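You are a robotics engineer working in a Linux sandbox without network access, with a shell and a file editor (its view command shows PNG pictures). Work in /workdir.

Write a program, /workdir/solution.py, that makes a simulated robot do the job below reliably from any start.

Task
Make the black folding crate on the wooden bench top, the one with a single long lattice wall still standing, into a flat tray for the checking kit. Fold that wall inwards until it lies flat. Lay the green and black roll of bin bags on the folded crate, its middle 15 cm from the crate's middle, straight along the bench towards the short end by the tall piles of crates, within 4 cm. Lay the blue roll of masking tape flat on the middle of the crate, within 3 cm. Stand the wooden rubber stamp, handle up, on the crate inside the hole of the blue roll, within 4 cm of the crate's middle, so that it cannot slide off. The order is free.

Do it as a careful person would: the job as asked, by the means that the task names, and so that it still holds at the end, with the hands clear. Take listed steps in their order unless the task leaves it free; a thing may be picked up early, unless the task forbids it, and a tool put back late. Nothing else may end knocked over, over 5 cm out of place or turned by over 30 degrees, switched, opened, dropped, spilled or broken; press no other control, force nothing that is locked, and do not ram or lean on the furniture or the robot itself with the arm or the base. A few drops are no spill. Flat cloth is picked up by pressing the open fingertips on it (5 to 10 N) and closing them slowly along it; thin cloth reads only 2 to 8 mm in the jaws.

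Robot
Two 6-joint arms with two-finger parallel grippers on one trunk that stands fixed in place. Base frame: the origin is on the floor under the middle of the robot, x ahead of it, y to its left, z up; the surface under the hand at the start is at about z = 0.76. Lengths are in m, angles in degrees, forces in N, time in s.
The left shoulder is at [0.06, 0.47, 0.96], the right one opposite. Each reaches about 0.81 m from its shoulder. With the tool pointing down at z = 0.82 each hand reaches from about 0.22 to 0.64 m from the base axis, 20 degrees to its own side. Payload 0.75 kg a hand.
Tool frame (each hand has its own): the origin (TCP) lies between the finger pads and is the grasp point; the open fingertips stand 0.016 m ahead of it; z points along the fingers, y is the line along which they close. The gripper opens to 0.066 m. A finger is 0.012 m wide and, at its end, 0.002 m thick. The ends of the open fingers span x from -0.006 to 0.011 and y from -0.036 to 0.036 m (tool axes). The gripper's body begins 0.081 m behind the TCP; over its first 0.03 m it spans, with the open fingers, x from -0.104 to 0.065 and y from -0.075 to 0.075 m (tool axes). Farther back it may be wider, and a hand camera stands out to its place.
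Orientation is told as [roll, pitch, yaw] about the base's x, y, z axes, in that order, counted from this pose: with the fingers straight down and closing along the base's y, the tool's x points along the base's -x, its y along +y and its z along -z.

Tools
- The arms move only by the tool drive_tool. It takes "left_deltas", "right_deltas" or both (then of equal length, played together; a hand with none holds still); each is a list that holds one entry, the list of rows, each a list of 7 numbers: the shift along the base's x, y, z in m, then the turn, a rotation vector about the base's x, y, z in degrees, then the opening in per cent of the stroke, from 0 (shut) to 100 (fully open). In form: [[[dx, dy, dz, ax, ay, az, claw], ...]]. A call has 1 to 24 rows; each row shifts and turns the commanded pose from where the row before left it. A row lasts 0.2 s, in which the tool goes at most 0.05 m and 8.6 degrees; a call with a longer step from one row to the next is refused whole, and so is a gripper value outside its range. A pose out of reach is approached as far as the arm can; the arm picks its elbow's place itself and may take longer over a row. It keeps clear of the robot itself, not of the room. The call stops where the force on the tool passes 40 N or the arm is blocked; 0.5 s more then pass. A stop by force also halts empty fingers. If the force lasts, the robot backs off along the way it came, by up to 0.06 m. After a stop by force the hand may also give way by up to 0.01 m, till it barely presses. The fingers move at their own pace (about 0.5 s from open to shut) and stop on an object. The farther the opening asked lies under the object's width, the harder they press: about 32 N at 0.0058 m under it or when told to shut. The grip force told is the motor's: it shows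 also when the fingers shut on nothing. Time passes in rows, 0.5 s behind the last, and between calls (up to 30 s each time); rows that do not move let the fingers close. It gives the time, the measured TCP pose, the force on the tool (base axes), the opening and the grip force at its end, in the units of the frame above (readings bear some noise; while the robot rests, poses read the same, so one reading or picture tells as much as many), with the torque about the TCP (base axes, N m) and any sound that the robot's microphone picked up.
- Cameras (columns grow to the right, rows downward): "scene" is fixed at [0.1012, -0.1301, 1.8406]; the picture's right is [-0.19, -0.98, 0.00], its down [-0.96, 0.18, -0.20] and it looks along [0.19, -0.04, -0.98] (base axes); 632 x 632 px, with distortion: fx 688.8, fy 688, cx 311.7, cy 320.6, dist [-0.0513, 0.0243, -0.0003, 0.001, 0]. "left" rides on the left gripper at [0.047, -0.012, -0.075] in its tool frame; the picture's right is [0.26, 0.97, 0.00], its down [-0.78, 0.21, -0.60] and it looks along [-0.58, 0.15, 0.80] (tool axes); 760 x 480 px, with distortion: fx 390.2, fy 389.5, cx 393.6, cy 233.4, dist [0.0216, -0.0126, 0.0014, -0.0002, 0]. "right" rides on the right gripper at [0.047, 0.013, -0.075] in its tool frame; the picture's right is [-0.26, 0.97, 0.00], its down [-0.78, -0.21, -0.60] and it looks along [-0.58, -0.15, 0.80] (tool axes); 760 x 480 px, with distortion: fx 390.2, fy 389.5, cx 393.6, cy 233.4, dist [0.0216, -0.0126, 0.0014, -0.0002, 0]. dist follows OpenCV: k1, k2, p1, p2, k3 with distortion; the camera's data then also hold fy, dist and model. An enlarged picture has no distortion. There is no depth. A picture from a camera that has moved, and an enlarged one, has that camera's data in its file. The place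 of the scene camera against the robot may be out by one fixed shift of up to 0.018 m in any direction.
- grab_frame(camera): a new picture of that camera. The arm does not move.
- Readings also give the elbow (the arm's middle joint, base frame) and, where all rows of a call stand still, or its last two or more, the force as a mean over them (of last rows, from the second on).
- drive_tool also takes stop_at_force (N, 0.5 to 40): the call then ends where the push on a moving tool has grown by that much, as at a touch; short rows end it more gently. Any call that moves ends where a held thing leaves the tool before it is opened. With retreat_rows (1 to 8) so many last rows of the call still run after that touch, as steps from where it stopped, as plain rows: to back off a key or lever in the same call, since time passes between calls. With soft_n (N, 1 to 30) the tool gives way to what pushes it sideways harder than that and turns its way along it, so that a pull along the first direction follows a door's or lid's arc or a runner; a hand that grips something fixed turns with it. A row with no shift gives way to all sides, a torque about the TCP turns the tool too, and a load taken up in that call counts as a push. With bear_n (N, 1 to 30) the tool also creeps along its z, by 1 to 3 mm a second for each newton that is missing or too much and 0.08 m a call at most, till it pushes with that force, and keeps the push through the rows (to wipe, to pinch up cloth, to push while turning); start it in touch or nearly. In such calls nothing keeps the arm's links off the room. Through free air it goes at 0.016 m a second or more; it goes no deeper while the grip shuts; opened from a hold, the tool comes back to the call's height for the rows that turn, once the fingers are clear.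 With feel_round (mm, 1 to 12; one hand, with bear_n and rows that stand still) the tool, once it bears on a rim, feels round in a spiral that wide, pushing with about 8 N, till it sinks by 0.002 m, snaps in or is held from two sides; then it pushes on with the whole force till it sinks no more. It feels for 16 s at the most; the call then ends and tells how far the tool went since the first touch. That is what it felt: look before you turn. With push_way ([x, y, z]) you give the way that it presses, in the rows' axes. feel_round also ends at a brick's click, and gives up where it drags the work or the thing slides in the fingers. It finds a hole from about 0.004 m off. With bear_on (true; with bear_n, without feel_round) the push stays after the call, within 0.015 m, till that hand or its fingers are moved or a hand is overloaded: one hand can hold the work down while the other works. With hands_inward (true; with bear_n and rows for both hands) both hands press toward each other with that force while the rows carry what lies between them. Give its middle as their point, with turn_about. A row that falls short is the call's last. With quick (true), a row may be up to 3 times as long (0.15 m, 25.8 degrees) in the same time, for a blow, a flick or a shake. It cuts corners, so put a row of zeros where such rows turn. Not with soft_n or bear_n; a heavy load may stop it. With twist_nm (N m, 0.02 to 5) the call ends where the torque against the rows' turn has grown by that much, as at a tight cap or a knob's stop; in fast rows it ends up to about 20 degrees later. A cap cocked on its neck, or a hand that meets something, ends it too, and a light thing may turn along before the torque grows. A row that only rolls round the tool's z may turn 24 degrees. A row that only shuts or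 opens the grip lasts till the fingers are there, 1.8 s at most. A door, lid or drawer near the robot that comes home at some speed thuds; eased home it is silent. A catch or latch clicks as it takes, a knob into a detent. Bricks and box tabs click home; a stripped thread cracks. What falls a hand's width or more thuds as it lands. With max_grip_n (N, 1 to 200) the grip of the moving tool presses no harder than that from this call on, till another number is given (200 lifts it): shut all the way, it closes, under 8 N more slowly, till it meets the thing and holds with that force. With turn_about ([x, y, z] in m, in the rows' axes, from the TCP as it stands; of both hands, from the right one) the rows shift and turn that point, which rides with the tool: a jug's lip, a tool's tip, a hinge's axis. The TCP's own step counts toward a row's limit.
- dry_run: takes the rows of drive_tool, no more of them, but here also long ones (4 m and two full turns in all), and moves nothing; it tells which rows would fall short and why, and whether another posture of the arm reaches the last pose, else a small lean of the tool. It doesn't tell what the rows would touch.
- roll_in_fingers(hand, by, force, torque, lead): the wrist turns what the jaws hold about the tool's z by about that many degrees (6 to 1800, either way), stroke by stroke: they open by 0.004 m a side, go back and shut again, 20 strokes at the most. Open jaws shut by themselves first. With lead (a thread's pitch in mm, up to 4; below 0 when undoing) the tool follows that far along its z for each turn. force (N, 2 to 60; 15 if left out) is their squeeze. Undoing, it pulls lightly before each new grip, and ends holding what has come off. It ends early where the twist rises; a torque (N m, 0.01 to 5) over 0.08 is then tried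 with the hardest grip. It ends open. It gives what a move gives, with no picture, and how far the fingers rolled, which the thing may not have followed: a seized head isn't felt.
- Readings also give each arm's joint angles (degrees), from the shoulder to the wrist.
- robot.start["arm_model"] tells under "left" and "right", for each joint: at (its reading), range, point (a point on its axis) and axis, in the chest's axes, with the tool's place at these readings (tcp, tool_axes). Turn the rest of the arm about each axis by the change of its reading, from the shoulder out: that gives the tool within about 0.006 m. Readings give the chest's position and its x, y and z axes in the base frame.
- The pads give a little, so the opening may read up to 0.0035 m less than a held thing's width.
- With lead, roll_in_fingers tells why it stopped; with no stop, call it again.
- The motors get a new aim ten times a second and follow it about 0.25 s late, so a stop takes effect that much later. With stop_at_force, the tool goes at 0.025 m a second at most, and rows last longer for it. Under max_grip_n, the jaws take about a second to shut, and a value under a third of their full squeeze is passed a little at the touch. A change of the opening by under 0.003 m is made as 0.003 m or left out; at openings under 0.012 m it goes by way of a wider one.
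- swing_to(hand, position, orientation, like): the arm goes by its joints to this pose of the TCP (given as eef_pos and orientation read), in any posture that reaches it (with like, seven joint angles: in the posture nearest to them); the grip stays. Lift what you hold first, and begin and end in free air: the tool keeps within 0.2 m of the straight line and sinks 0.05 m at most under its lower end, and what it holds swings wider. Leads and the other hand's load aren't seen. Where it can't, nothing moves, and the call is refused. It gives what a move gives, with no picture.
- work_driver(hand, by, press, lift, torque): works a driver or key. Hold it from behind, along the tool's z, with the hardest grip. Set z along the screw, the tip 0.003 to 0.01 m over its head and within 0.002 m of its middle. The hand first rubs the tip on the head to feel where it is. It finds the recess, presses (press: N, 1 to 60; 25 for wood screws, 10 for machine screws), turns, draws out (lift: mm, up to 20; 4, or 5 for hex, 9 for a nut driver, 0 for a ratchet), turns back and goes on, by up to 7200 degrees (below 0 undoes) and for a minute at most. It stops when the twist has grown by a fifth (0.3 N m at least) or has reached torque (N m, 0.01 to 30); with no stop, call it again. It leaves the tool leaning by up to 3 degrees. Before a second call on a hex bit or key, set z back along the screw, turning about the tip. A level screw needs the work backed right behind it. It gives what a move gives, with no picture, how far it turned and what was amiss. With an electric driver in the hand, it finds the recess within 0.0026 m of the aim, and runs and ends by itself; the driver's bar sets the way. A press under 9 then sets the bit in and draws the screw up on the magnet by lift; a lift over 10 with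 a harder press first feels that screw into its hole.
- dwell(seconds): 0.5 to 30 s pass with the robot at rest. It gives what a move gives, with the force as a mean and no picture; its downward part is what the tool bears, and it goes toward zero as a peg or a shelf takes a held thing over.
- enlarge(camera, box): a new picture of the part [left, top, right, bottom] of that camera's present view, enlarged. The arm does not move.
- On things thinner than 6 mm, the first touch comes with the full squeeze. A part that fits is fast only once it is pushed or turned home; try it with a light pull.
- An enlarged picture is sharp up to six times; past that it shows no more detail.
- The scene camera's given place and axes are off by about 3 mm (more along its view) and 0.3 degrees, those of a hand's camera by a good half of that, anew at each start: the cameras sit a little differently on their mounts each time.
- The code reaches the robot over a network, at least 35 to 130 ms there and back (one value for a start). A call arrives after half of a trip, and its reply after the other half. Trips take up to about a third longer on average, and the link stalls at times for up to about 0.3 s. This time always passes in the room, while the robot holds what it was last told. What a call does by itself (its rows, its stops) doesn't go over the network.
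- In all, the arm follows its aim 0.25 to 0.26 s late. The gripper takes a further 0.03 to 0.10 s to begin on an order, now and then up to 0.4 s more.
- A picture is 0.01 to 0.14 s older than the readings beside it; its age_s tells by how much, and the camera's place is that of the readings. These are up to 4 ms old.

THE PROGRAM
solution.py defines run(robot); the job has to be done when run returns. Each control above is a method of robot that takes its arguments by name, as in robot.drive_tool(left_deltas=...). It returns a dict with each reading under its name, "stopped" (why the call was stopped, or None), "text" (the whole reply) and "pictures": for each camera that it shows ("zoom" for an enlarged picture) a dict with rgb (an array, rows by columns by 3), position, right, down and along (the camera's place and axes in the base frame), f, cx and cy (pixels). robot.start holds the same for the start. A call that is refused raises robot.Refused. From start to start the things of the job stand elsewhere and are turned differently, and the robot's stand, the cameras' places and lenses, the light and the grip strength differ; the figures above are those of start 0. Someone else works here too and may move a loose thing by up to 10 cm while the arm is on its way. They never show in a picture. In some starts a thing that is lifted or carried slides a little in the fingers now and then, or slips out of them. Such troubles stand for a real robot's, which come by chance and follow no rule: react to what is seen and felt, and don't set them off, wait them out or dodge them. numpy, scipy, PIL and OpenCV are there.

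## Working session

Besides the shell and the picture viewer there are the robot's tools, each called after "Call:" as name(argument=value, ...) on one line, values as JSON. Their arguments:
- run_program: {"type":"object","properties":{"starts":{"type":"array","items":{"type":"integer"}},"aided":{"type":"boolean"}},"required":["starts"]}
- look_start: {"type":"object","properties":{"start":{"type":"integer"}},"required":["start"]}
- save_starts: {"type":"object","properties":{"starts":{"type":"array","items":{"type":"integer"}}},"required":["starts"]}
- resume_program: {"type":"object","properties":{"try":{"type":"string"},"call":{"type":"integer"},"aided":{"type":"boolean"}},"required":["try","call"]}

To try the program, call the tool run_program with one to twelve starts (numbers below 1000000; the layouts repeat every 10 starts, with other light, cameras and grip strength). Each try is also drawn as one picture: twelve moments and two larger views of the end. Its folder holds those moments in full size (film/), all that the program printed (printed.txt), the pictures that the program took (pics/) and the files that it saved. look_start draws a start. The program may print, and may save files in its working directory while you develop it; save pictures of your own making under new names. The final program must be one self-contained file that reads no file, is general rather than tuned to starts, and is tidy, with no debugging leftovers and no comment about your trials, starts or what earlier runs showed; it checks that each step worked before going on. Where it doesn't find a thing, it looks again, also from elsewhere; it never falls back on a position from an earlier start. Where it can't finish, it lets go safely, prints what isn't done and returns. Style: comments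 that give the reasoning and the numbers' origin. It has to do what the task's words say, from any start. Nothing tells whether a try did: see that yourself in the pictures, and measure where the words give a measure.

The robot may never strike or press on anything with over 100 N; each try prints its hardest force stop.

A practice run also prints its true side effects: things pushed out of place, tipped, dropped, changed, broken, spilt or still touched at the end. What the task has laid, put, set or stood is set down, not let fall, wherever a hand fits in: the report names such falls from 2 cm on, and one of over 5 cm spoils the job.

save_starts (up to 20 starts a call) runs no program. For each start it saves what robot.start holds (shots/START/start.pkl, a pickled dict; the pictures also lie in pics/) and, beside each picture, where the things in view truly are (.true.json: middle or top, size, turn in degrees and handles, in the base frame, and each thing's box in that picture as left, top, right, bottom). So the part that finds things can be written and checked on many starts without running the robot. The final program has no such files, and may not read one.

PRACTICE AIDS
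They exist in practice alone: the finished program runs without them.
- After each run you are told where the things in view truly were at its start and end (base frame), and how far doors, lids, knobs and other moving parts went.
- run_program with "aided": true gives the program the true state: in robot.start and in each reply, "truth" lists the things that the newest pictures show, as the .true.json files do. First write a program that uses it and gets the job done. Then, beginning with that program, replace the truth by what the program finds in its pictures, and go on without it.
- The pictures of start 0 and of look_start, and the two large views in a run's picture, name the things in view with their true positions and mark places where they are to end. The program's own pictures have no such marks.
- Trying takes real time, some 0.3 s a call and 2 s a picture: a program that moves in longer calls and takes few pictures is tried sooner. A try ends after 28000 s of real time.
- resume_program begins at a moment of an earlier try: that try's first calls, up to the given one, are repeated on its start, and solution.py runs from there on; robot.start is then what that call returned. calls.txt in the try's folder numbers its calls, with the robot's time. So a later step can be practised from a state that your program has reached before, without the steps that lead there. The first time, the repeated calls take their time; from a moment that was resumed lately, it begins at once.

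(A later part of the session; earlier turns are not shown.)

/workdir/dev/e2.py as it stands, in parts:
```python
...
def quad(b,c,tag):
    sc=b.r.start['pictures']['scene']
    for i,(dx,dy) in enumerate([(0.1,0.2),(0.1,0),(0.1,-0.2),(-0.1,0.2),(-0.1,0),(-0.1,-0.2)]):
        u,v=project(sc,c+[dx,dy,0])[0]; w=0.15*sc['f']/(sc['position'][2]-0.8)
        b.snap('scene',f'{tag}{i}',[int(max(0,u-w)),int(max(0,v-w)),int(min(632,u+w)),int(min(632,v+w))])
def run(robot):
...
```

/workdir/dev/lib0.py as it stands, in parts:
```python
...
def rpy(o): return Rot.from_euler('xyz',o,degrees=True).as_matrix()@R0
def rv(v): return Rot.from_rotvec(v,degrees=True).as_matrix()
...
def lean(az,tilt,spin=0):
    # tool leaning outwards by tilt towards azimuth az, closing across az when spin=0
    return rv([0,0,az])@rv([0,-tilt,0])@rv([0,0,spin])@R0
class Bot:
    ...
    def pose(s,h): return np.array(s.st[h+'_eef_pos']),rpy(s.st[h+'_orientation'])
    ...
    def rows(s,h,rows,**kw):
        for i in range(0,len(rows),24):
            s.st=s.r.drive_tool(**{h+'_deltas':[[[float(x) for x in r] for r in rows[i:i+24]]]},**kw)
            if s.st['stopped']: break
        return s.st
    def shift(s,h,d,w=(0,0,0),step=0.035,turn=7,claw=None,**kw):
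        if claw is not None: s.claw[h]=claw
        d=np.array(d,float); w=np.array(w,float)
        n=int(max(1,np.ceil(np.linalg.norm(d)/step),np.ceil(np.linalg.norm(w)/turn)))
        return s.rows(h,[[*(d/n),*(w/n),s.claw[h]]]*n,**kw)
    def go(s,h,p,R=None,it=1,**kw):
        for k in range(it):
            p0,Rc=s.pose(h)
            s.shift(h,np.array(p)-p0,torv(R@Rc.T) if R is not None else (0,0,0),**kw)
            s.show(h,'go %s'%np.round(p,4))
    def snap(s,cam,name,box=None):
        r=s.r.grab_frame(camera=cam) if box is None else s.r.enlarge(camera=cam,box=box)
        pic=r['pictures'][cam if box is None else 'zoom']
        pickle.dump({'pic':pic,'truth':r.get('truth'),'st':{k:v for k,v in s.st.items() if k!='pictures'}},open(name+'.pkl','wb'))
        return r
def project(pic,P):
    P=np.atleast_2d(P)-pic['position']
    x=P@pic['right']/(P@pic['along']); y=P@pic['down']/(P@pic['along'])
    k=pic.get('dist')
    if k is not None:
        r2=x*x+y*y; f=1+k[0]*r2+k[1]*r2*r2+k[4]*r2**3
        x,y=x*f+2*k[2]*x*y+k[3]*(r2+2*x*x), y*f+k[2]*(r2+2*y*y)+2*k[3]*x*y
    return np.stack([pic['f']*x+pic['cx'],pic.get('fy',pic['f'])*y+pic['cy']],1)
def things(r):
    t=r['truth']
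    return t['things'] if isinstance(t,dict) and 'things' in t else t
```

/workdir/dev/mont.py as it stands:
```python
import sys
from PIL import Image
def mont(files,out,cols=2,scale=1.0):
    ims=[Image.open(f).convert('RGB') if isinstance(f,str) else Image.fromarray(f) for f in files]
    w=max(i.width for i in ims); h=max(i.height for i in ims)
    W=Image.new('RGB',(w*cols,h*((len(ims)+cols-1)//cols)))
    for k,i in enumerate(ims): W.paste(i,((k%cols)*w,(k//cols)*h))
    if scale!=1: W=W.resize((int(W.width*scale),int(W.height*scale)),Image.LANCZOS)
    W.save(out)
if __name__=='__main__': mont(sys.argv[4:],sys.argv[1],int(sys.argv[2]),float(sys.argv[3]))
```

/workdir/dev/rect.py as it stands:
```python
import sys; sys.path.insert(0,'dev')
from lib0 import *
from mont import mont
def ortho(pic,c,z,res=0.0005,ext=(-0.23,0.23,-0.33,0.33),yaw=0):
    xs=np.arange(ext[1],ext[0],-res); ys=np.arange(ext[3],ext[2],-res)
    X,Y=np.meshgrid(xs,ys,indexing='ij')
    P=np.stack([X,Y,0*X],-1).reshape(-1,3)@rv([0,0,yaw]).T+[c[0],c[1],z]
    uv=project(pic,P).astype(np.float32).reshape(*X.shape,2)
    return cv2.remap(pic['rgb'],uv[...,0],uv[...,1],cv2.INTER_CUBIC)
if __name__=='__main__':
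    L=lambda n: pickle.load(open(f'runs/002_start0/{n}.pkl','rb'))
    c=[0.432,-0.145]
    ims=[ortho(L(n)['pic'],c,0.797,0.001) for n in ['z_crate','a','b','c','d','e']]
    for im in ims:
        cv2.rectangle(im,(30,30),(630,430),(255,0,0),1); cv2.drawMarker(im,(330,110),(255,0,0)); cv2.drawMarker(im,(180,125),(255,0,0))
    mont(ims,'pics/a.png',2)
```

Call:
run_program(starts=[0], aided=true)

```text
start 0: the program ran to its end; ended at 24 s after 38 calls; force stops 0; side effects: none; picture: runs/003_start0/film.png
truly, at the start (base frame, m): side flap middle [0.247, -0.145, 0.858], turned to 90.0 degrees (shut 0.0, open 90.0); roll of bin bags middle [0.552, -0.326, 0.829], turned 0.0 degrees; folding crate middle [0.432, -0.145, 0.782], turned -90.0 degrees; masking tape middle [0.537, 0.005, 0.814], turned -90.0 degrees; rubber stamp middle [0.552, -0.145, 0.841], turned -90.0 degrees; end flap middle [0.432, 0.058, 0.777], turned to -0.0 degrees (shut 0.0, open 90.0); release bar middle [0.432, -0.003, 0.779], slid to -0.0 (shut 0.0, open 0.007); end flap middle [0.432, -0.348, 0.777], turned to -0.0 degrees (shut 0.0, open 90.0); side flap middle [0.537, -0.145, 0.794], turned to -0.0 degrees (shut 0.0, open 90.0); release bar middle [0.432, -0.287, 0.779], slid to -0.0 (shut 0.0, open 0.007); red tape scrap middle [0.562, 0.222, 0.765], its own corners [[0.589, 0.25, 0.774], [0.526, 0.204, 0.76], [0.535, 0.191, 0.76], [0.596, 0.243, 0.761]], 97% lying open; clamshell lid middle [0.78, 0.111, 1.026], turned to 180.0 degrees (shut 0.0, open 180.0); clamshell lid middle [0.78, 0.111, 1.031], turned to 180.0 degrees (shut 0.0, open 180.0); clamshell lid middle [0.78, 0.111, 1.02], turned to 180.0 degrees (shut 0.0, open 180.0); clamshell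 lid middle [0.78, 0.111, 1.037], turned to 180.0 degrees (shut 0.0, open 180.0); clamshell lid middle [0.78, 0.111, 1.043], turned to 180.0 degrees (shut 0.0, open 180.0)
truly, at the end (base frame, m): side flap middle [0.372, -0.141, 0.794], turned to -0.0 degrees (shut 0.0, open 90.0); roll of bin bags middle [0.6, -0.316, 0.829], turned 1.0 degrees; folding crate middle [0.477, -0.138, 0.782], turned -88.0 degrees; masking tape middle [0.577, 0.014, 0.814], turned -88.0 degrees; rubber stamp middle [0.596, -0.135, 0.841], turned -88.0 degrees; spent backing paper middle [0.575, 0.379, 0.772], its own corners [[0.541, 0.487, 0.76], [0.511, 0.36, 0.801], [0.588, 0.348, 0.805], [0.619, 0.49, 0.761]], 52% lying open; red tape scrap middle [0.562, 0.222, 0.765], its own corners [[0.589, 0.25, 0.774], [0.526, 0.204, 0.76], [0.535, 0.191, 0.76], [0.596, 0.243, 0.761]], 97% lying open
truly, parts that move: side flap turns from 0 (shut) to 90 (open) degrees: 90 at the start, 89.8 to 90 on the way, 89.8 at the end; end flap turns from 0 (shut) to 90 (open) degrees: -0 at the start, -0 to -0 on the way, -0 at the end; release bar slides from 0 (shut) to 7 (open) mm: -0 at the start, -0 to -0 on the way, -0 at the end; end flap turns from 0 (shut) to 90 (open) degrees: -0 at the start, -0 to -0 on the way, -0 at the end; side flap turns from 0 (shut) to 90 (open) degrees: -0 at the start, -0 to -0 on the way, -0 at the end; clamshell lid turns from 0 (shut) to 180 (open) degrees: 180 at the start, 180 to 180 on the way, 180 at the end; clamshell lid turns from 0 (shut) to 180 (open) degrees: 180 at the start, 180 to 180 on the way, 180 at the end; clamshell lid turns from 0 (shut) to 180 (open) degrees: 180 at the start, 180 to 180 on the way, 180 at the end
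25  1.   ] t 9.9 [0.2454, -0.2227, 0.9996] [0.3, 0.1, 90.6] F [-7.9, -8.2, -3.4] w 0.066 0.1 q [53.1, -8.0, 0.0, 110.7, 0.1, 77.5, -37.6] None
go [ 0.247 -0.225  0.915] t 11.2 [0.2487, -0.2232, 0.9185] [-0.3, -0.7, 90.2] F [0.1, 1.5, 6.0] w 0.066 0.1 q [52.5, -2.7, 0.0, 121.5, 0.2, 60.6, -37.9] None
go [ 0.247 -0.225  0.915] t 12.0 [0.2478, -0.2243, 0.9139] [-0.1, -0.2, 89.7] F [1.7, 0.5, 6.7] w 0.066 0.1 q [52.6, -2.2, 0.0, 121.9, 0.1, 60.2, -37.2] None
   flap 90.0 [0.247, -0.145, 0.858] [[0.247, -0.145, 0.923]] crate [0.432, -0.145, 0.782] -90.0 []
go [ 0.2784 -0.225   0.9139] t 13.1 [0.2728, -0.2269, 0.9102] [0.6, 0.7, 90.2] F [-11.1, -8.6, -1.0] w 0.066 0.1 q [48.8, 1.2, 0.0, 118.5, -0.1, 61.3, -41.4] None
   flap 89.8 [0.247, -0.145, 0.858] [[0.247, -0.145, 0.923]] crate [0.432, -0.145, 0.782] -90.0 []
go [ 0.3012 -0.225   0.9079] t 14.0 [0.2999, -0.225, 0.9084] [0.6, 0.2, 90.4] F [-12.9, -8.2, 0.6] w 0.066 0.1 q [45.4, 4.5, 0.0, 114.6, 0.3, 61.4, -45.1] None
   flap 89.6 [0.274, -0.144, 0.858] [[0.274, -0.144, 0.923]] crate [0.458, -0.141, 0.782] -89.0 []
go [ 0.3225 -0.225   0.8979] t 15.0 [0.3203, -0.2243, 0.8978] [0.2, 0.0, 89.9] F [-16.5, -8.3, 4.5] w 0.066 0.0 q [43.3, 7.8, 0.0, 112.6, 0.1, 59.8, -46.7] None
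   flap 89.6 [0.292, -0.143, 0.858] [[0.293, -0.143, 0.923]] crate [0.477, -0.138, 0.782] -88.0 []
go [ 0.3418 -0.225   0.8844] t 16.1 [0.3466, -0.2262, 0.8847] [-0.6, -0.1, 89.7] F [-9.6, -8.3, 1.1] w 0.066 0.0 q [40.6, 11.6, 0.0, 110.0, -0.5, 57.9, -48.9] None
   flap 56.2 [0.333, -0.142, 0.85] [[0.369, -0.141, 0.904]] crate [0.477, -0.138, 0.782] -88.0 []
go [ 0.3584 -0.225   0.8678] t 17.0 [0.3596, -0.2255, 0.8695] [-0.5, 0.0, 89.8] F [-7.9, -6.4, 2.6] w 0.066 0.0 q [39.4, 15.0, 0.0, 108.4, -0.5, 56.2, -50.2] None
   flap 49.5 [0.341, -0.142, 0.846] [[0.383, -0.141, 0.895]] crate [0.477, -0.138, 0.782] -88.0 []
go [ 0.3719 -0.225   0.8485] t 18.0 [0.3711, -0.2246, 0.8551] [-0.1, -0.2, 90.5] F [-13.9, -14.6, 17.7] w 0.0661 0.3 q [38.2, 18.1, 0.0, 106.8, 0.0, 54.9, -52.3] None
   flap 42.9 [0.347, -0.142, 0.841] [[0.395, -0.141, 0.885]] crate [0.477, -0.138, 0.782] -88.0 []
   flap -0.0 [0.372, -0.141, 0.794] [[0.437, -0.139, 0.794]] crate [0.477, -0.138, 0.782] -88.0 ['heard: thud']
go [ 0.25 -0.58  1.12] t 23.2 [0.2512, -0.577, 1.1378] [-1.8, -1.4, 0.0] F [-7.2, 4.3, -10.2] w 0.066 0.0 q [-28.4, -25.8, 0.0, 100.0, -1.0, 103.7, -28.7] None
   flap -0.0 [0.372, -0.141, 0.794] [[0.437, -0.139, 0.794]] crate [0.477, -0.138, 0.782] -88.0 []
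```

```bash
cd /workdir; cat > dev/t.py <<'EOF'
import sys; sys.path.insert(0,'dev')
from rect import *
L=lambda n: pickle.load(open(f'runs/003_start0/{n}.pkl','rb'))
mont([L(f'down{i}')['pic']['rgb'] for i in range(6)],'pics/a.png',3)
mont([L(n)['pic']['rgb'] for n in ['a','w30','w60']]+[np.array(__import__('PIL.Image').Image.open('runs/003_start0/film.png').convert('RGB'))[600:,100:640]],'pics/b.png',2)
EOF
python3 dev/t.py
```

```text
(no output)
```

View /workdir/pics/a.png

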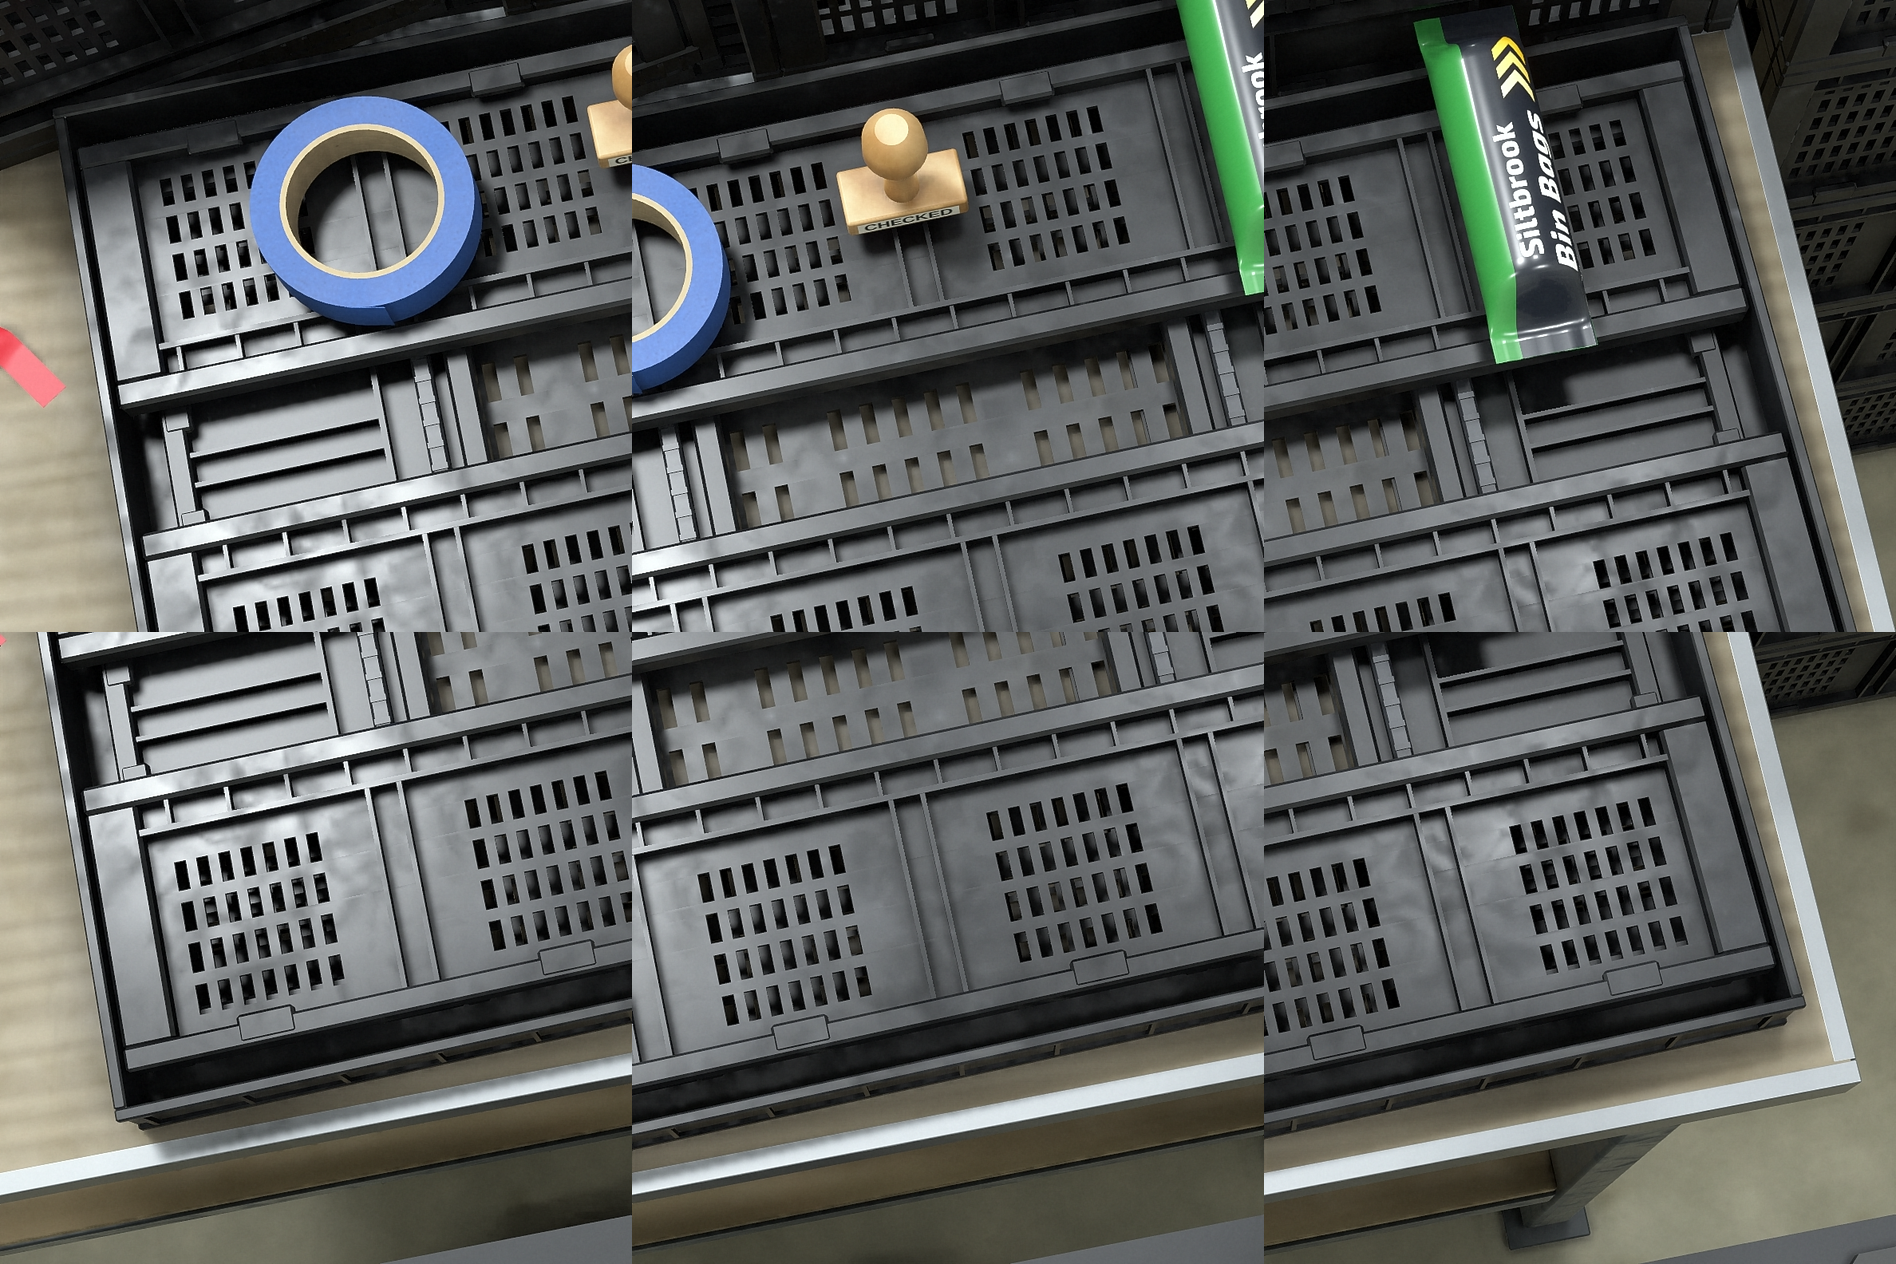

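View /workdir/pics/b.png

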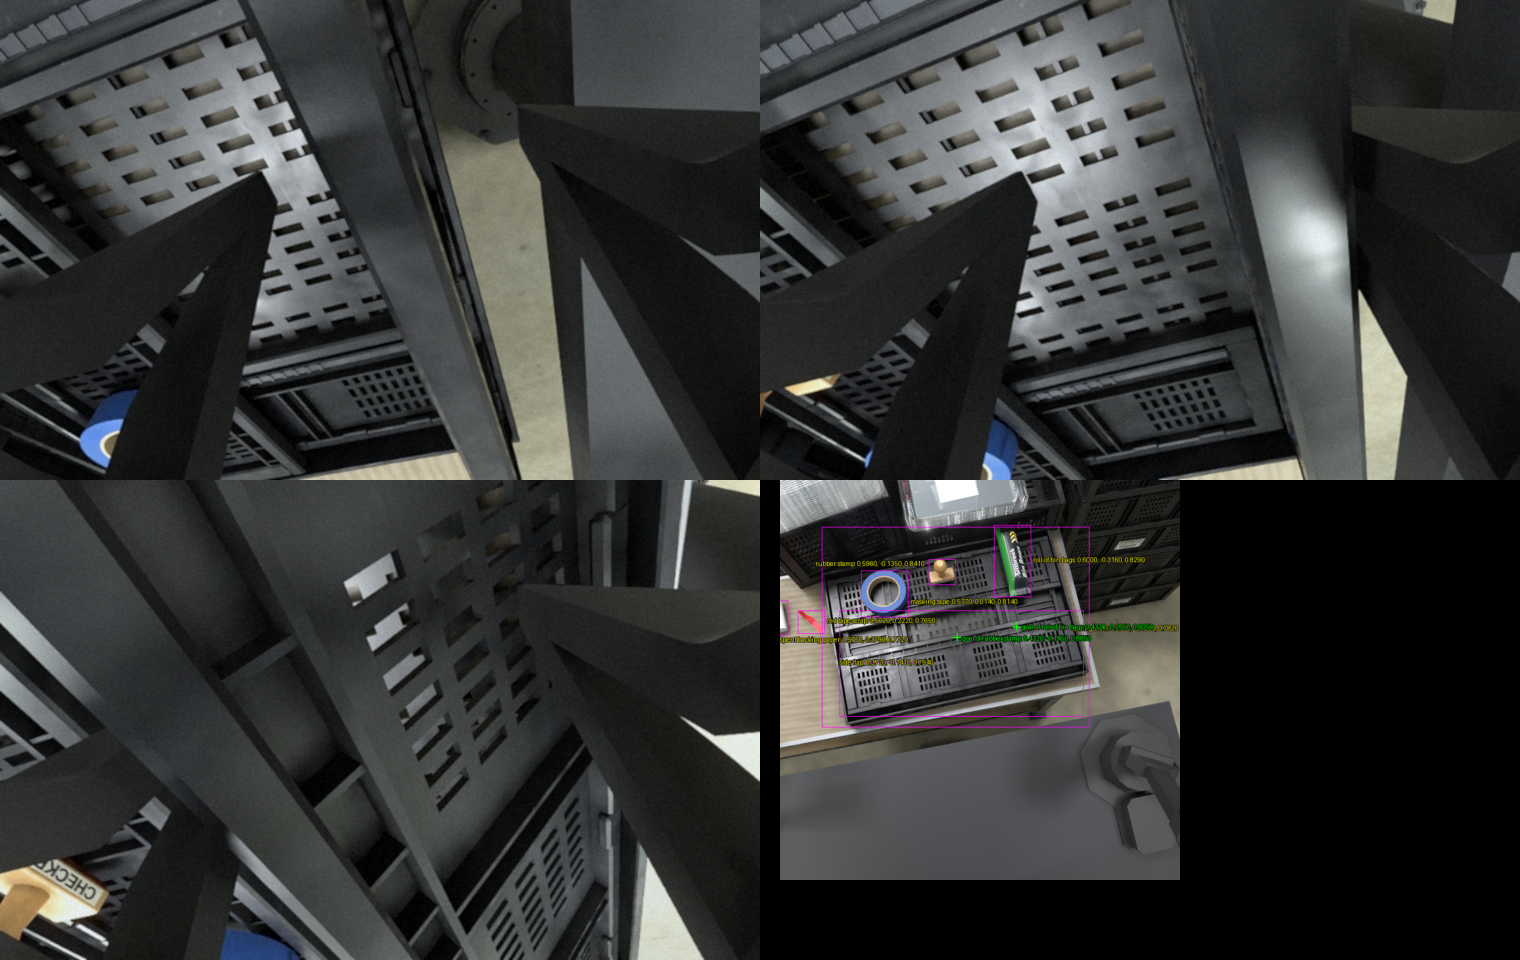

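```bash
cd /workdir; cat > dev/t.py <<'EOF'
import sys; sys.path.insert(0,'dev')
from rect import *
L=lambda n: pickle.load(open(f'runs/003_start0/{n}.pkl','rb'))
def mosaic(tag,c,z,yaw,res=0.0004,ext=(-0.22,0.22,-0.32,0.32)):
    acc=0;W=0
    for i in range(6):
        pic=dict(L(f'{tag}{i}')['pic'])
        im=ortho(pic,c,z,res,ext,yaw).astype(float)
        h,w=pic['rgb'].shape[:2]
        yy,xx=np.mgrid[:h,:w]; pic['rgb']=(np.minimum(np.minimum(xx,w-1-xx),np.minimum(yy,h-1-yy)).astype(np.float32)/100)**4
        wt=np.maximum(ortho(pic,c,z,res,ext,yaw),0)[...,None]
        acc=acc+im*wt; W=W+wt
    return (acc/np.maximum(W,1e-9)).astype(np.uint8)
if __name__=='__main__':
    im=mosaic('down',[0.479,-0.136],0.802,1.8)
    cv2.imwrite('pics/down.png',im[...,::-1])
    for k in range(-300,301,50):
        u=int((0.32-k/1000)/0.0004); cv2.line(im,(u,0),(u,25),(255,0,0)); cv2.line(im,(u,1075),(u,1100),(255,0,0)); cv2.putText(im,str(k),(u+2,15),0,0.45,(255,0,0))
    for k in range(-200,201,50):
        v=int((0.22-k/1000)/0.0004); cv2.line(im,(0,v),(40,v),(255,0,0)); cv2.line(im,(1560,v),(1600,v),(255,0,0)); cv2.putText(im,str(k),(2,v-3),0,0.45,(255,0,0))
    cv2.imwrite('pics/a.png',im[...,::-1])
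EOF
python3 dev/t.py
```

```text
(no output)
```

View /workdir/pics/a.png

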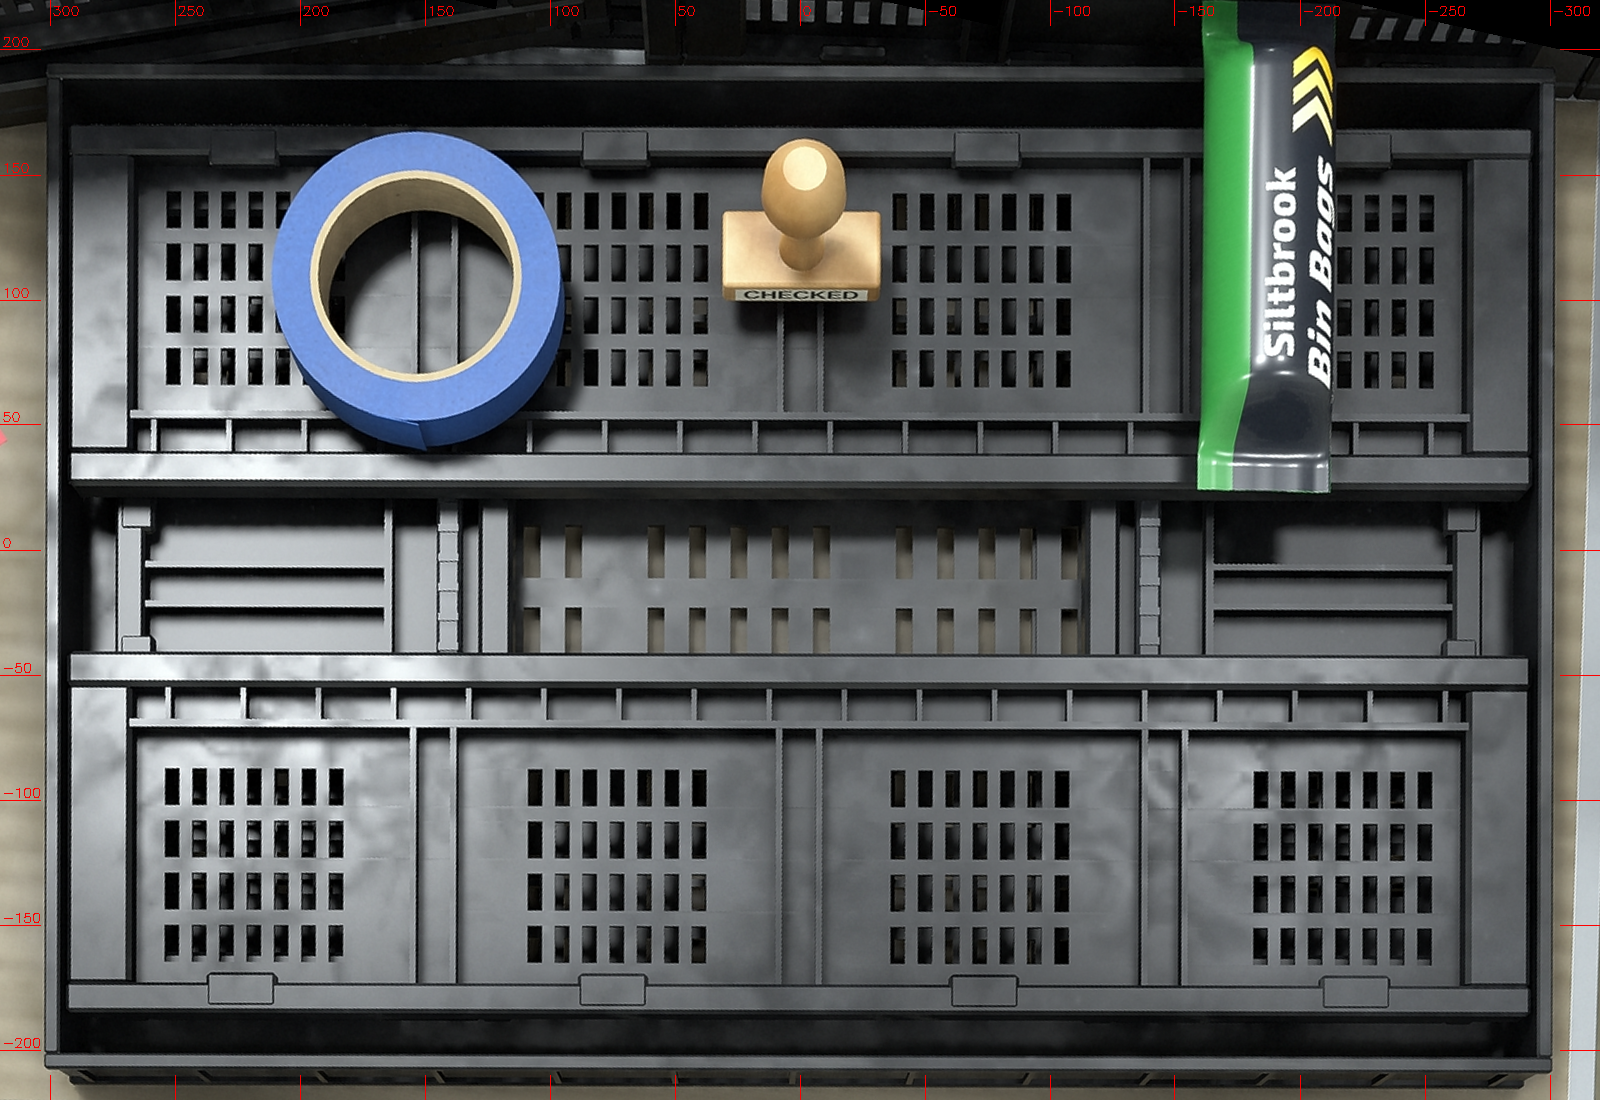

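```bash
cd /workdir; cat > dev/e3.py <<'EOF'
def flap(b,tag=''):
    r=b.r.grab_frame(camera='scene')
    f=sorted([t for t in things(r) if t['name']=='side flap'],key=lambda t:t['centre'][0])[0]
    c=[t for t in things(r) if t['name']=='folding crate']
    c=c[0] if c else {'centre':0,'yaw':0,'tilt':0}
    st=b.st;h='right'
    print(tag,'flap',f['now'],'crate',c['centre'],c['yaw'],c['tilt'],'|',st[h+'_eef_pos'],st[h+'_orientation'],'F',st[h+'_wrist_force'],st[h+'_ft_torque'],st[h+'_gripper_width'],st[h+'_gripper_force'],st['stopped'] or '', [l for l in b.st['text'].split('\n') if 'hear' in l])
Bot.show=lambda *a: None
def run(robot):
    b=Bot(robot); h='right'
    T={t['name']:t for t in things(robot.start)}
    c=np.array(T['folding crate']['centre'])
    b.go('left',[0.33,0.42,1.08],rpy([0,0,0]))
    y=c[1]-0.08
    b.go(h,[c[0]-0.185,y,1.0],lean(90,0),it=2);b.snap(h,'a')
    b.go(h,[c[0]-0.185,y,0.895],lean(90,0),it=2); b.snap(h,'b'); flap(b)
    b.shift(h,[0,0,0],claw=0); flap(b,'grip'); b.snap(h,'c')
    H=np.array([c[0]-0.177,y,0.786])
    p,_=b.pose(h)
    b.rows(h,[[0,0,0,0,0,0,0]]*8+[[0,0,0,0,1.5,0,0]]*14,bear_n=22,turn_about=list(H-p)); flap(b,'bear'); print(b.st['text'][:300])
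    for k in range(2):
        p,_=b.pose(h)
        b.rows(h,[[0,0,0,0,2.5,0,0]]*4,turn_about=list(H-p)); flap(b,'turn')
    b.snap(h,'d')
EOF
cat dev/lib0.py dev/e3.py > solution.py
```

```text
(no output)
```

Call:
run_program(starts=[0], aided=true)

```text
start 0: the program ran to its end; ended at 20 s after 18 calls; force stops 0; side effects: fold crate side1 is still touched; picture: runs/004_start0/film.png
truly, at the start (base frame, m): side flap middle [0.247, -0.145, 0.858], turned to 90.0 degrees (shut 0.0, open 90.0); roll of bin bags middle [0.552, -0.326, 0.829], turned 0.0 degrees; folding crate middle [0.432, -0.145, 0.782], turned -90.0 degrees; masking tape middle [0.537, 0.005, 0.814], turned -90.0 degrees; rubber stamp middle [0.552, -0.145, 0.841], turned -90.0 degrees; end flap middle [0.432, 0.058, 0.777], turned to -0.0 degrees (shut 0.0, open 90.0); release bar middle [0.432, -0.003, 0.779], slid to -0.0 (shut 0.0, open 0.007); end flap middle [0.432, -0.348, 0.777], turned to -0.0 degrees (shut 0.0, open 90.0); side flap middle [0.537, -0.145, 0.794], turned to -0.0 degrees (shut 0.0, open 90.0); release bar middle [0.432, -0.287, 0.779], slid to -0.0 (shut 0.0, open 0.007); red tape scrap middle [0.562, 0.222, 0.765], its own corners [[0.589, 0.25, 0.774], [0.526, 0.204, 0.76], [0.535, 0.191, 0.76], [0.596, 0.243, 0.761]], 97% lying open; clamshell lid middle [0.78, 0.111, 1.026], turned to 180.0 degrees (shut 0.0, open 180.0); clamshell lid middle [0.78, 0.111, 1.031], turned to 180.0 degrees (shut 0.0, open 180.0); clamshell lid middle [0.78, 0.111, 1.02], turned to 180.0 degrees (shut 0.0, open 180.0); clamshell lid middle [0.78, 0.111, 1.037], turned to 180.0 degrees (shut 0.0, open 180.0); clamshell lid middle [0.78, 0.111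, 1.043], turned to 180.0 degrees (shut 0.0, open 180.0)
truly, at the end (base frame, m): side flap middle [0.3, -0.145, 0.842], turned to 44.5 degrees (shut 0.0, open 90.0); roll of bin bags middle [0.551, -0.326, 0.829], turned 0.0 degrees; folding crate middle [0.431, -0.145, 0.782], turned -90.0 degrees; masking tape middle [0.537, 0.005, 0.814], turned -90.0 degrees; rubber stamp middle [0.551, -0.145, 0.841], turned -90.0 degrees; release bar middle [0.431, -0.287, 0.779], slid to -0.0 (shut 0.0, open 0.007); end flap middle [0.431, -0.348, 0.777], turned to -0.0 degrees (shut 0.0, open 90.0); side flap middle [0.536, -0.145, 0.794], turned to -0.0 degrees (shut 0.0, open 90.0); release bar middle [0.431, -0.003, 0.779], slid to -0.0 (shut 0.0, open 0.007); end flap middle [0.432, 0.058, 0.777], turned to -0.0 degrees (shut 0.0, open 90.0); spent backing paper middle [0.575, 0.379, 0.772], its own corners [[0.541, 0.487, 0.76], [0.511, 0.36, 0.801], [0.588, 0.348, 0.805], [0.619, 0.49, 0.761]], 52% lying open; red tape scrap middle [0.562, 0.222, 0.765], its own corners [[0.589, 0.25, 0.774], [0.526, 0.204, 0.76], [0.535, 0.191, 0.76], [0.596, 0.243, 0.761]], 97% lying open; vegetable label middle [0.768, -0.202, 0.891], turned 94.0 degrees; vegetable label middle [0.769, -0.2, 0.897], turned 100.0 degrees; vegetable label middle [0.769, -0.208, 0.915], turned 93.0 degrees; labelled clamshell lid middle [0.772, -0.22, 0.893], turned to 180.6 degrees (shut 0.0, open 180.0)
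truly, parts that move: side flap turns from 0 (shut) to 90 (open) degrees: 90 at the start, 55.2 to 90 on the way, 55.2 at the end; end flap turns from 0 (shut) to 90 (open) degrees: -0 at the start, -0 to -0 on the way, -0 at the end; release bar slides from 0 (shut) to 7 (open) mm: -0 at the start, -0 to -0 on the way, -0 at the end; end flap turns from 0 (shut) to 90 (open) degrees: -0 at the start, -0 to -0 on the way, -0 at the end; side flap turns from 0 (shut) to 90 (open) degrees: -0 at the start, -0 to -0 on the way, -0 at the end; clamshell lid turns from 0 (shut) to 180 (open) degrees: 180 at the start, 180 to 180 on the way, 180 at the end; clamshell lid turns from 0 (shut) to 180 (open) degrees: 180 at the start, 180 to 180 on the way, 180 at the end; clamshell lid turns from 0 (shut) to 180 (open) degrees: 180 at the start, 180 to 180 on the way, 180 at the end
 flap 90.0 crate [0.432, -0.145, 0.782] -90.0 0 | [0.2471, -0.2242, 0.893] [-0.1, 0.1, 89.9] F [1.6, 1.2, 6.4] [-0.19, 0.27, -0.04] 0.066 0.1  []
grip flap 90.0 crate [0.432, -0.145, 0.782] -90.0 0 | [0.2471, -0.2242, 0.8925] [-0.2, -0.1, 90.4] F [3.5, 5.1, 8.7] [-0.45, -0.02, 0.15] 0.016 31.6  []
bear flap 65.9 crate [0.432, -0.145, 0.782] -90.0 0 | [0.2903, -0.2252, 0.8844] [18.8, -1.5, 90.3] F [-5.9, -14.0, 28.2] [0.07, 0.2, 0.25] 0.0163 31.8  []
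time_s: 16.2
left_eef_pos: [0.3312, 0.4196, 1.0854]
left_orientation: [-0.7, 0.7, 0.2]
left_wrist_force: [7.1, -2.3, 1.7]
left_ft_torque: [0.02, -0.18, 0.04]
left_gripper_width: 0.066
left_gripper_force: 0.0
left_joint angles: [9.9, -15.2, 0.0, 101.4, 0.9, 94.4, 10.1]
left_elbow: [0.0391, 0.474, 1.2
turn flap 55.2 crate [0.432, -0.145, 0.782] -90.0 0 | [0.3074, -0.2255, 0.8759] [28.8, -1.5, 89.9] F [-1.3, -9.1, 24.6] [0.14, 0.25, 0.15] 0.0163 31.5  []
turn flap 44.6 crate [0.431, -0.145, 0.782] -90.0 0 | [0.3228, -0.2255, 0.8642] [39.2, -1.5, 89.4] F [0.5, -7.3, 21.4] [0.13, 0.28, 0.18] 0.0165 32.1  []
```

```bash
cd /workdir
cat > dev/fit.py <<'EOF'
import sys; sys.path.insert(0,'dev')
from lib0 import *
from scipy.optimize import least_squares
from scipy.spatial import cKDTree
from scipy import ndimage
from mont import mont
np.set_printoptions(precision=4,suppress=True,linewidth=160)
ZH=0.790
FAR=np.array([[0.1162+0.0211*(j-1.5),g+0.011*k,ZH] for g in(-0.2193,-0.0731,0.0731,0.2193) for k in range(-3,4) for j in range(4)])
NEAR=FAR*[-1,1,1]
def moved(pic,x,about):
    R=Rot.from_rotvec(x[3:6]).as_matrix(); q=dict(pic)
    q['position']=about+R@(pic['position']-about)+x[:3]
    for k in('right','down','along'): q[k]=R@pic[k]
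    return q
def plan(pic,z,ext,res):
    xs=np.arange(ext[0],ext[1],res); ys=np.arange(ext[2],ext[3],res)
    X,Y=np.meshgrid(xs,ys,indexing='ij')
    P=np.stack([X,Y,0*X+z],-1).reshape(-1,3)
    uv=project(pic,P).astype(np.float32).reshape(*X.shape,2)
    D=P-pic['position']; ok=((D@pic['along'])>0.6*np.linalg.norm(D,axis=1)).reshape(X.shape)
    h,w=pic['rgb'].shape[:2]
    ok&=(uv[...,0]>1)&(uv[...,0]<w-2)&(uv[...,1]>1)&(uv[...,1]<h-2)
    return cv2.remap(pic['rgb'],uv[...,0],uv[...,1],cv2.INTER_LINEAR),ok,P.reshape(*X.shape,3)
def slots(pic,c,res=0.001):
    im,ok,P=plan(pic,ZH,(c[0]-0.22,c[0]+0.22,c[1]-0.32,c[1]+0.32),res)
    g=np.log(im.astype(np.float32).mean(2)+8)
    mid=cv2.blur(g,(3,11)); side=cv2.blur(g,(3,11)); end=cv2.blur(g,(5,3))
    s=np.minimum(np.minimum(np.roll(side,5,1)+np.roll(side,6,1),np.roll(side,-5,1)+np.roll(side,-6,1))/2,
                 np.minimum(np.roll(end,10,0)+np.roll(end,11,0),np.roll(end,-10,0)+np.roll(end,-11,0))/2)-mid
    s=cv2.GaussianBlur(s,(0,0),1.0)
    s[cv2.erode(ok.astype(np.uint8),np.ones((23,13),np.uint8))==0]=0
    pk=(s==cv2.dilate(s,np.ones((15,7),np.uint8)))&(s>0.10)
    return P[pk],s[pk],im,pk
if __name__=='__main__':
    ims=[]
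    for f in ['002_start0/z_crate','002_start0/a','002_start0/b','002_start0/c','002_start0/d','002_start0/f']:
        d=pickle.load(open(f'runs/{f}.pkl','rb'))
        P,s,im,pk=slots(d['pic'],[0.432,-0.145])
        for (i,j),v in zip(np.argwhere(pk),s): cv2.circle(im,(int(j),int(i)),2,(255,int(255*min(1,v*2)),0),-1)
        ims.append(im[::-1,::-1].copy())
    mont(ims,'pics/a.png',2)
EOF
python3 dev/fit.py
```

```text
(no output)
```

View /workdir/pics/a.png

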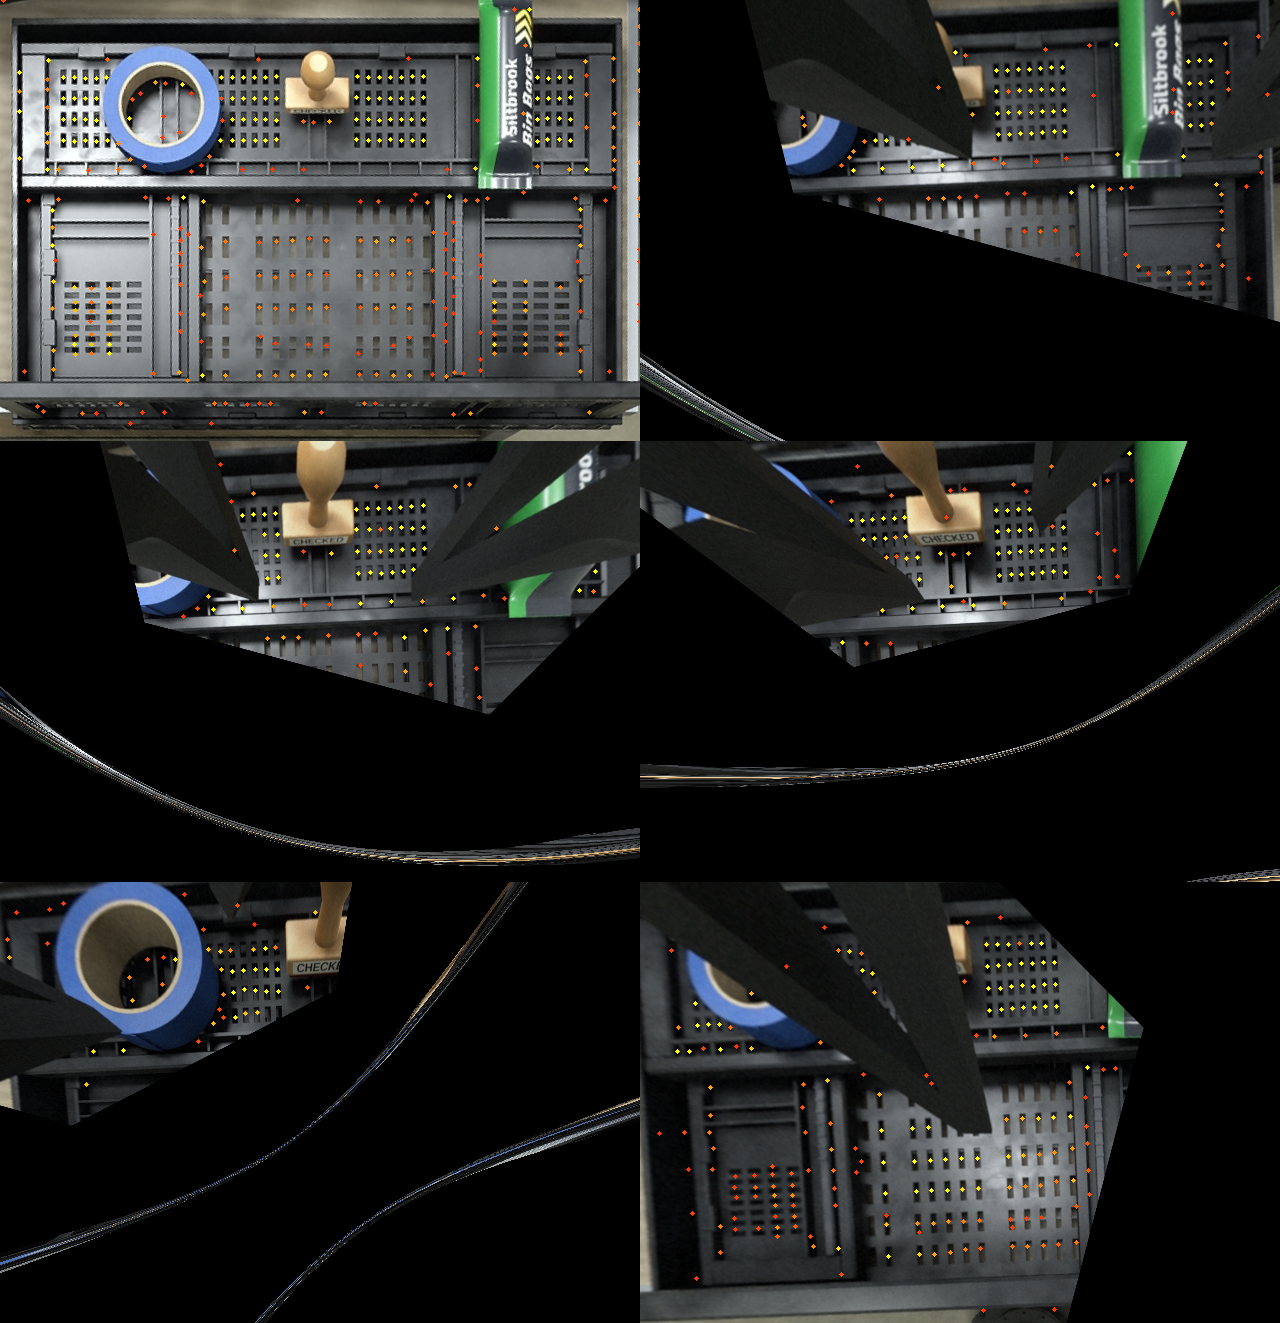

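```bash
cd /workdir; cat > dev/fit2.py <<'EOF'
from fit import *
import itertools
def incrate(pic,c,yaw=0):
    R=rv([0,0,-yaw]); q=dict(pic); q['position']=R@(pic['position']-[c[0],c[1],0])
    for k in('right','down','along'): q[k]=R@pic[k]
    return q
def hit(o,D,z): return o+D*((z-o[2])/D[:,2])[:,None]
def vote(pic,about,model,rot=(-6,-4,-2,0,2,4,6),yaws=(-6,-4,-2,0,2,4,6),dzs=(-0.012,-0.006,0,0.006,0.012),reach=0.03):
    P,s,_,_=slots(pic,[0,0]); keep=np.argsort(-s)[:200]; P,s=P[keep],np.minimum(s[keep],0.4)/0.4
    res=0.001; n=int(reach/res); pad=0.6
    L=np.zeros((1200,1200),np.float32); ij=np.round((model[:,:2]+pad)/res).astype(int); L[ij[:,0],ij[:,1]]=1
    L=cv2.GaussianBlur(L,(0,0),sigmaX=1.3,sigmaY=2.2); L/=L.max()
    win=np.lib.stride_tricks.sliding_window_view(L,(2*n+1,2*n+1))[:,:,::2,::1]
    D=P-pic['position']; out=[]
    for a in itertools.product(rot,rot,yaws):
        R=rv(a); o=about+R@(pic['position']-about)
        for dz in dzs:
            Q=hit(o+[0,0,dz],D@R.T,ZH); ij=np.clip(np.round((Q[:,:2]+pad)/res).astype(int)-n,0,1199-2*n)
            S=np.tensordot(s.astype(np.float32),win[ij[:,0],ij[:,1]],1); k=np.unravel_index(S.argmax(),S.shape)
            out.append((S[k],(2*k[0]-n)*res,(k[1]-n)*res,dz,*np.radians(a)))
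    out=np.array(out); out=out[np.argsort(-out[:,0])]
    tree=cKDTree(model[:,:2]); best=[]
    def pts(x):
        R=Rot.from_rotvec(x[3:]).as_matrix(); return hit(about+R@(pic['position']-about)+x[:3],D@R.T,ZH)[:,:2]
    for h in out[:12]:
        x=h[1:]
        for it in range(3):
            d,k=tree.query(pts(x)); m=d<0.004
            x=least_squares(lambda x:np.r_[((pts(x)[m]-model[k[m],:2])/[0.0015,0.0008]).ravel(),x[:3]/0.015,x[3:]/0.07],x,loss='soft_l1').x
        d,k=tree.query(pts(x)); best.append((np.sum(s*np.exp(-(d/0.002)**2)),(d<0.0025).sum(),x))
    best.sort(key=lambda b:-b[0]); return best
def outline():
    E=[]
    def seg(a,b,n):
        a,b=np.array(a,float),np.array(b,float); t=(b-a)/np.linalg.norm(b-a)
        for u in (np.arange(n)+0.5)/n: E.append(np.r_[a+(b-a)*u,t])
    for x,y,z in FAR:
        for s in(-1,1):
            seg([x-0.007,y+s*0.003,z],[x+0.007,y+s*0.003,z],2); seg([x+s*0.0075,y-0.003,z],[x+s*0.0075,y+0.003,z],1)
    for x in(0.035,0.046,0.166,0.177): seg([x,-0.29,0.802],[x,0.29,0.802],58)
    return np.array(E)
if __name__=='__main__':
    ims=[]
    for f in ['002_start0/z_crate','002_start0/a','002_start0/b','002_start0/c','002_start0/d','002_start0/e','002_start0/f','004_start0/a','004_start0/b']:
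        d=pickle.load(open(f'runs/{f}.pkl','rb')); c=[0.432,-0.145]
        pic=incrate(d['pic'],c); t0=time.time()
        if 'z_' in f: about=pic['position']; b=vote(pic,about,FAR,rot=(0,),yaws=(-2,-1,0,1,2),dzs=(-0.02,0,0.02))
        else: about=np.array(d['st']['right_eef_pos'])-[*c,0]; b=vote(pic,about,FAR)
        x=b[0][2]
        print(f,d['st']['right_orientation'],'score %.1f n %d'%b[0][:2],np.round(x[:3]*1000,1),np.round(np.degrees(x[3:]),1),[round(k[0]) for k in b],'%.1fs'%(time.time()-t0))
        q=moved(pic,x,about); im=cv2.resize(pic['rgb'],None,fx=2,fy=2)
        for u,v in project(q,outline()[:,:3]):
            if abs(u)<2000 and abs(v)<2000: cv2.circle(im,(int(2*u+0.5),int(2*v+0.5)),2,(255,0,0),-1)
        ims.append(im)
    mont([ims[2],ims[3],ims[5],ims[7]],'pics/a.png',2,0.6)
EOF
cd dev && ln -sfn ../runs runs && ln -sfn ../pics pics && cd .. && PYTHONPATH=dev python3 dev/fit2.py
```

```text
Traceback (most recent call last):
  File "/workdir/dev/fit2.py", line 1, in <module>
    from fit import *
  File "/workdir/dev/fit.py", line 2, in <module>
    from lib0 import *
  File "/workdir/dev/lib0.py", line 1, in <module>
    import numpy as np, cv2, pickle, time
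ModuleNotFoundError: No module named 'cv2'
```

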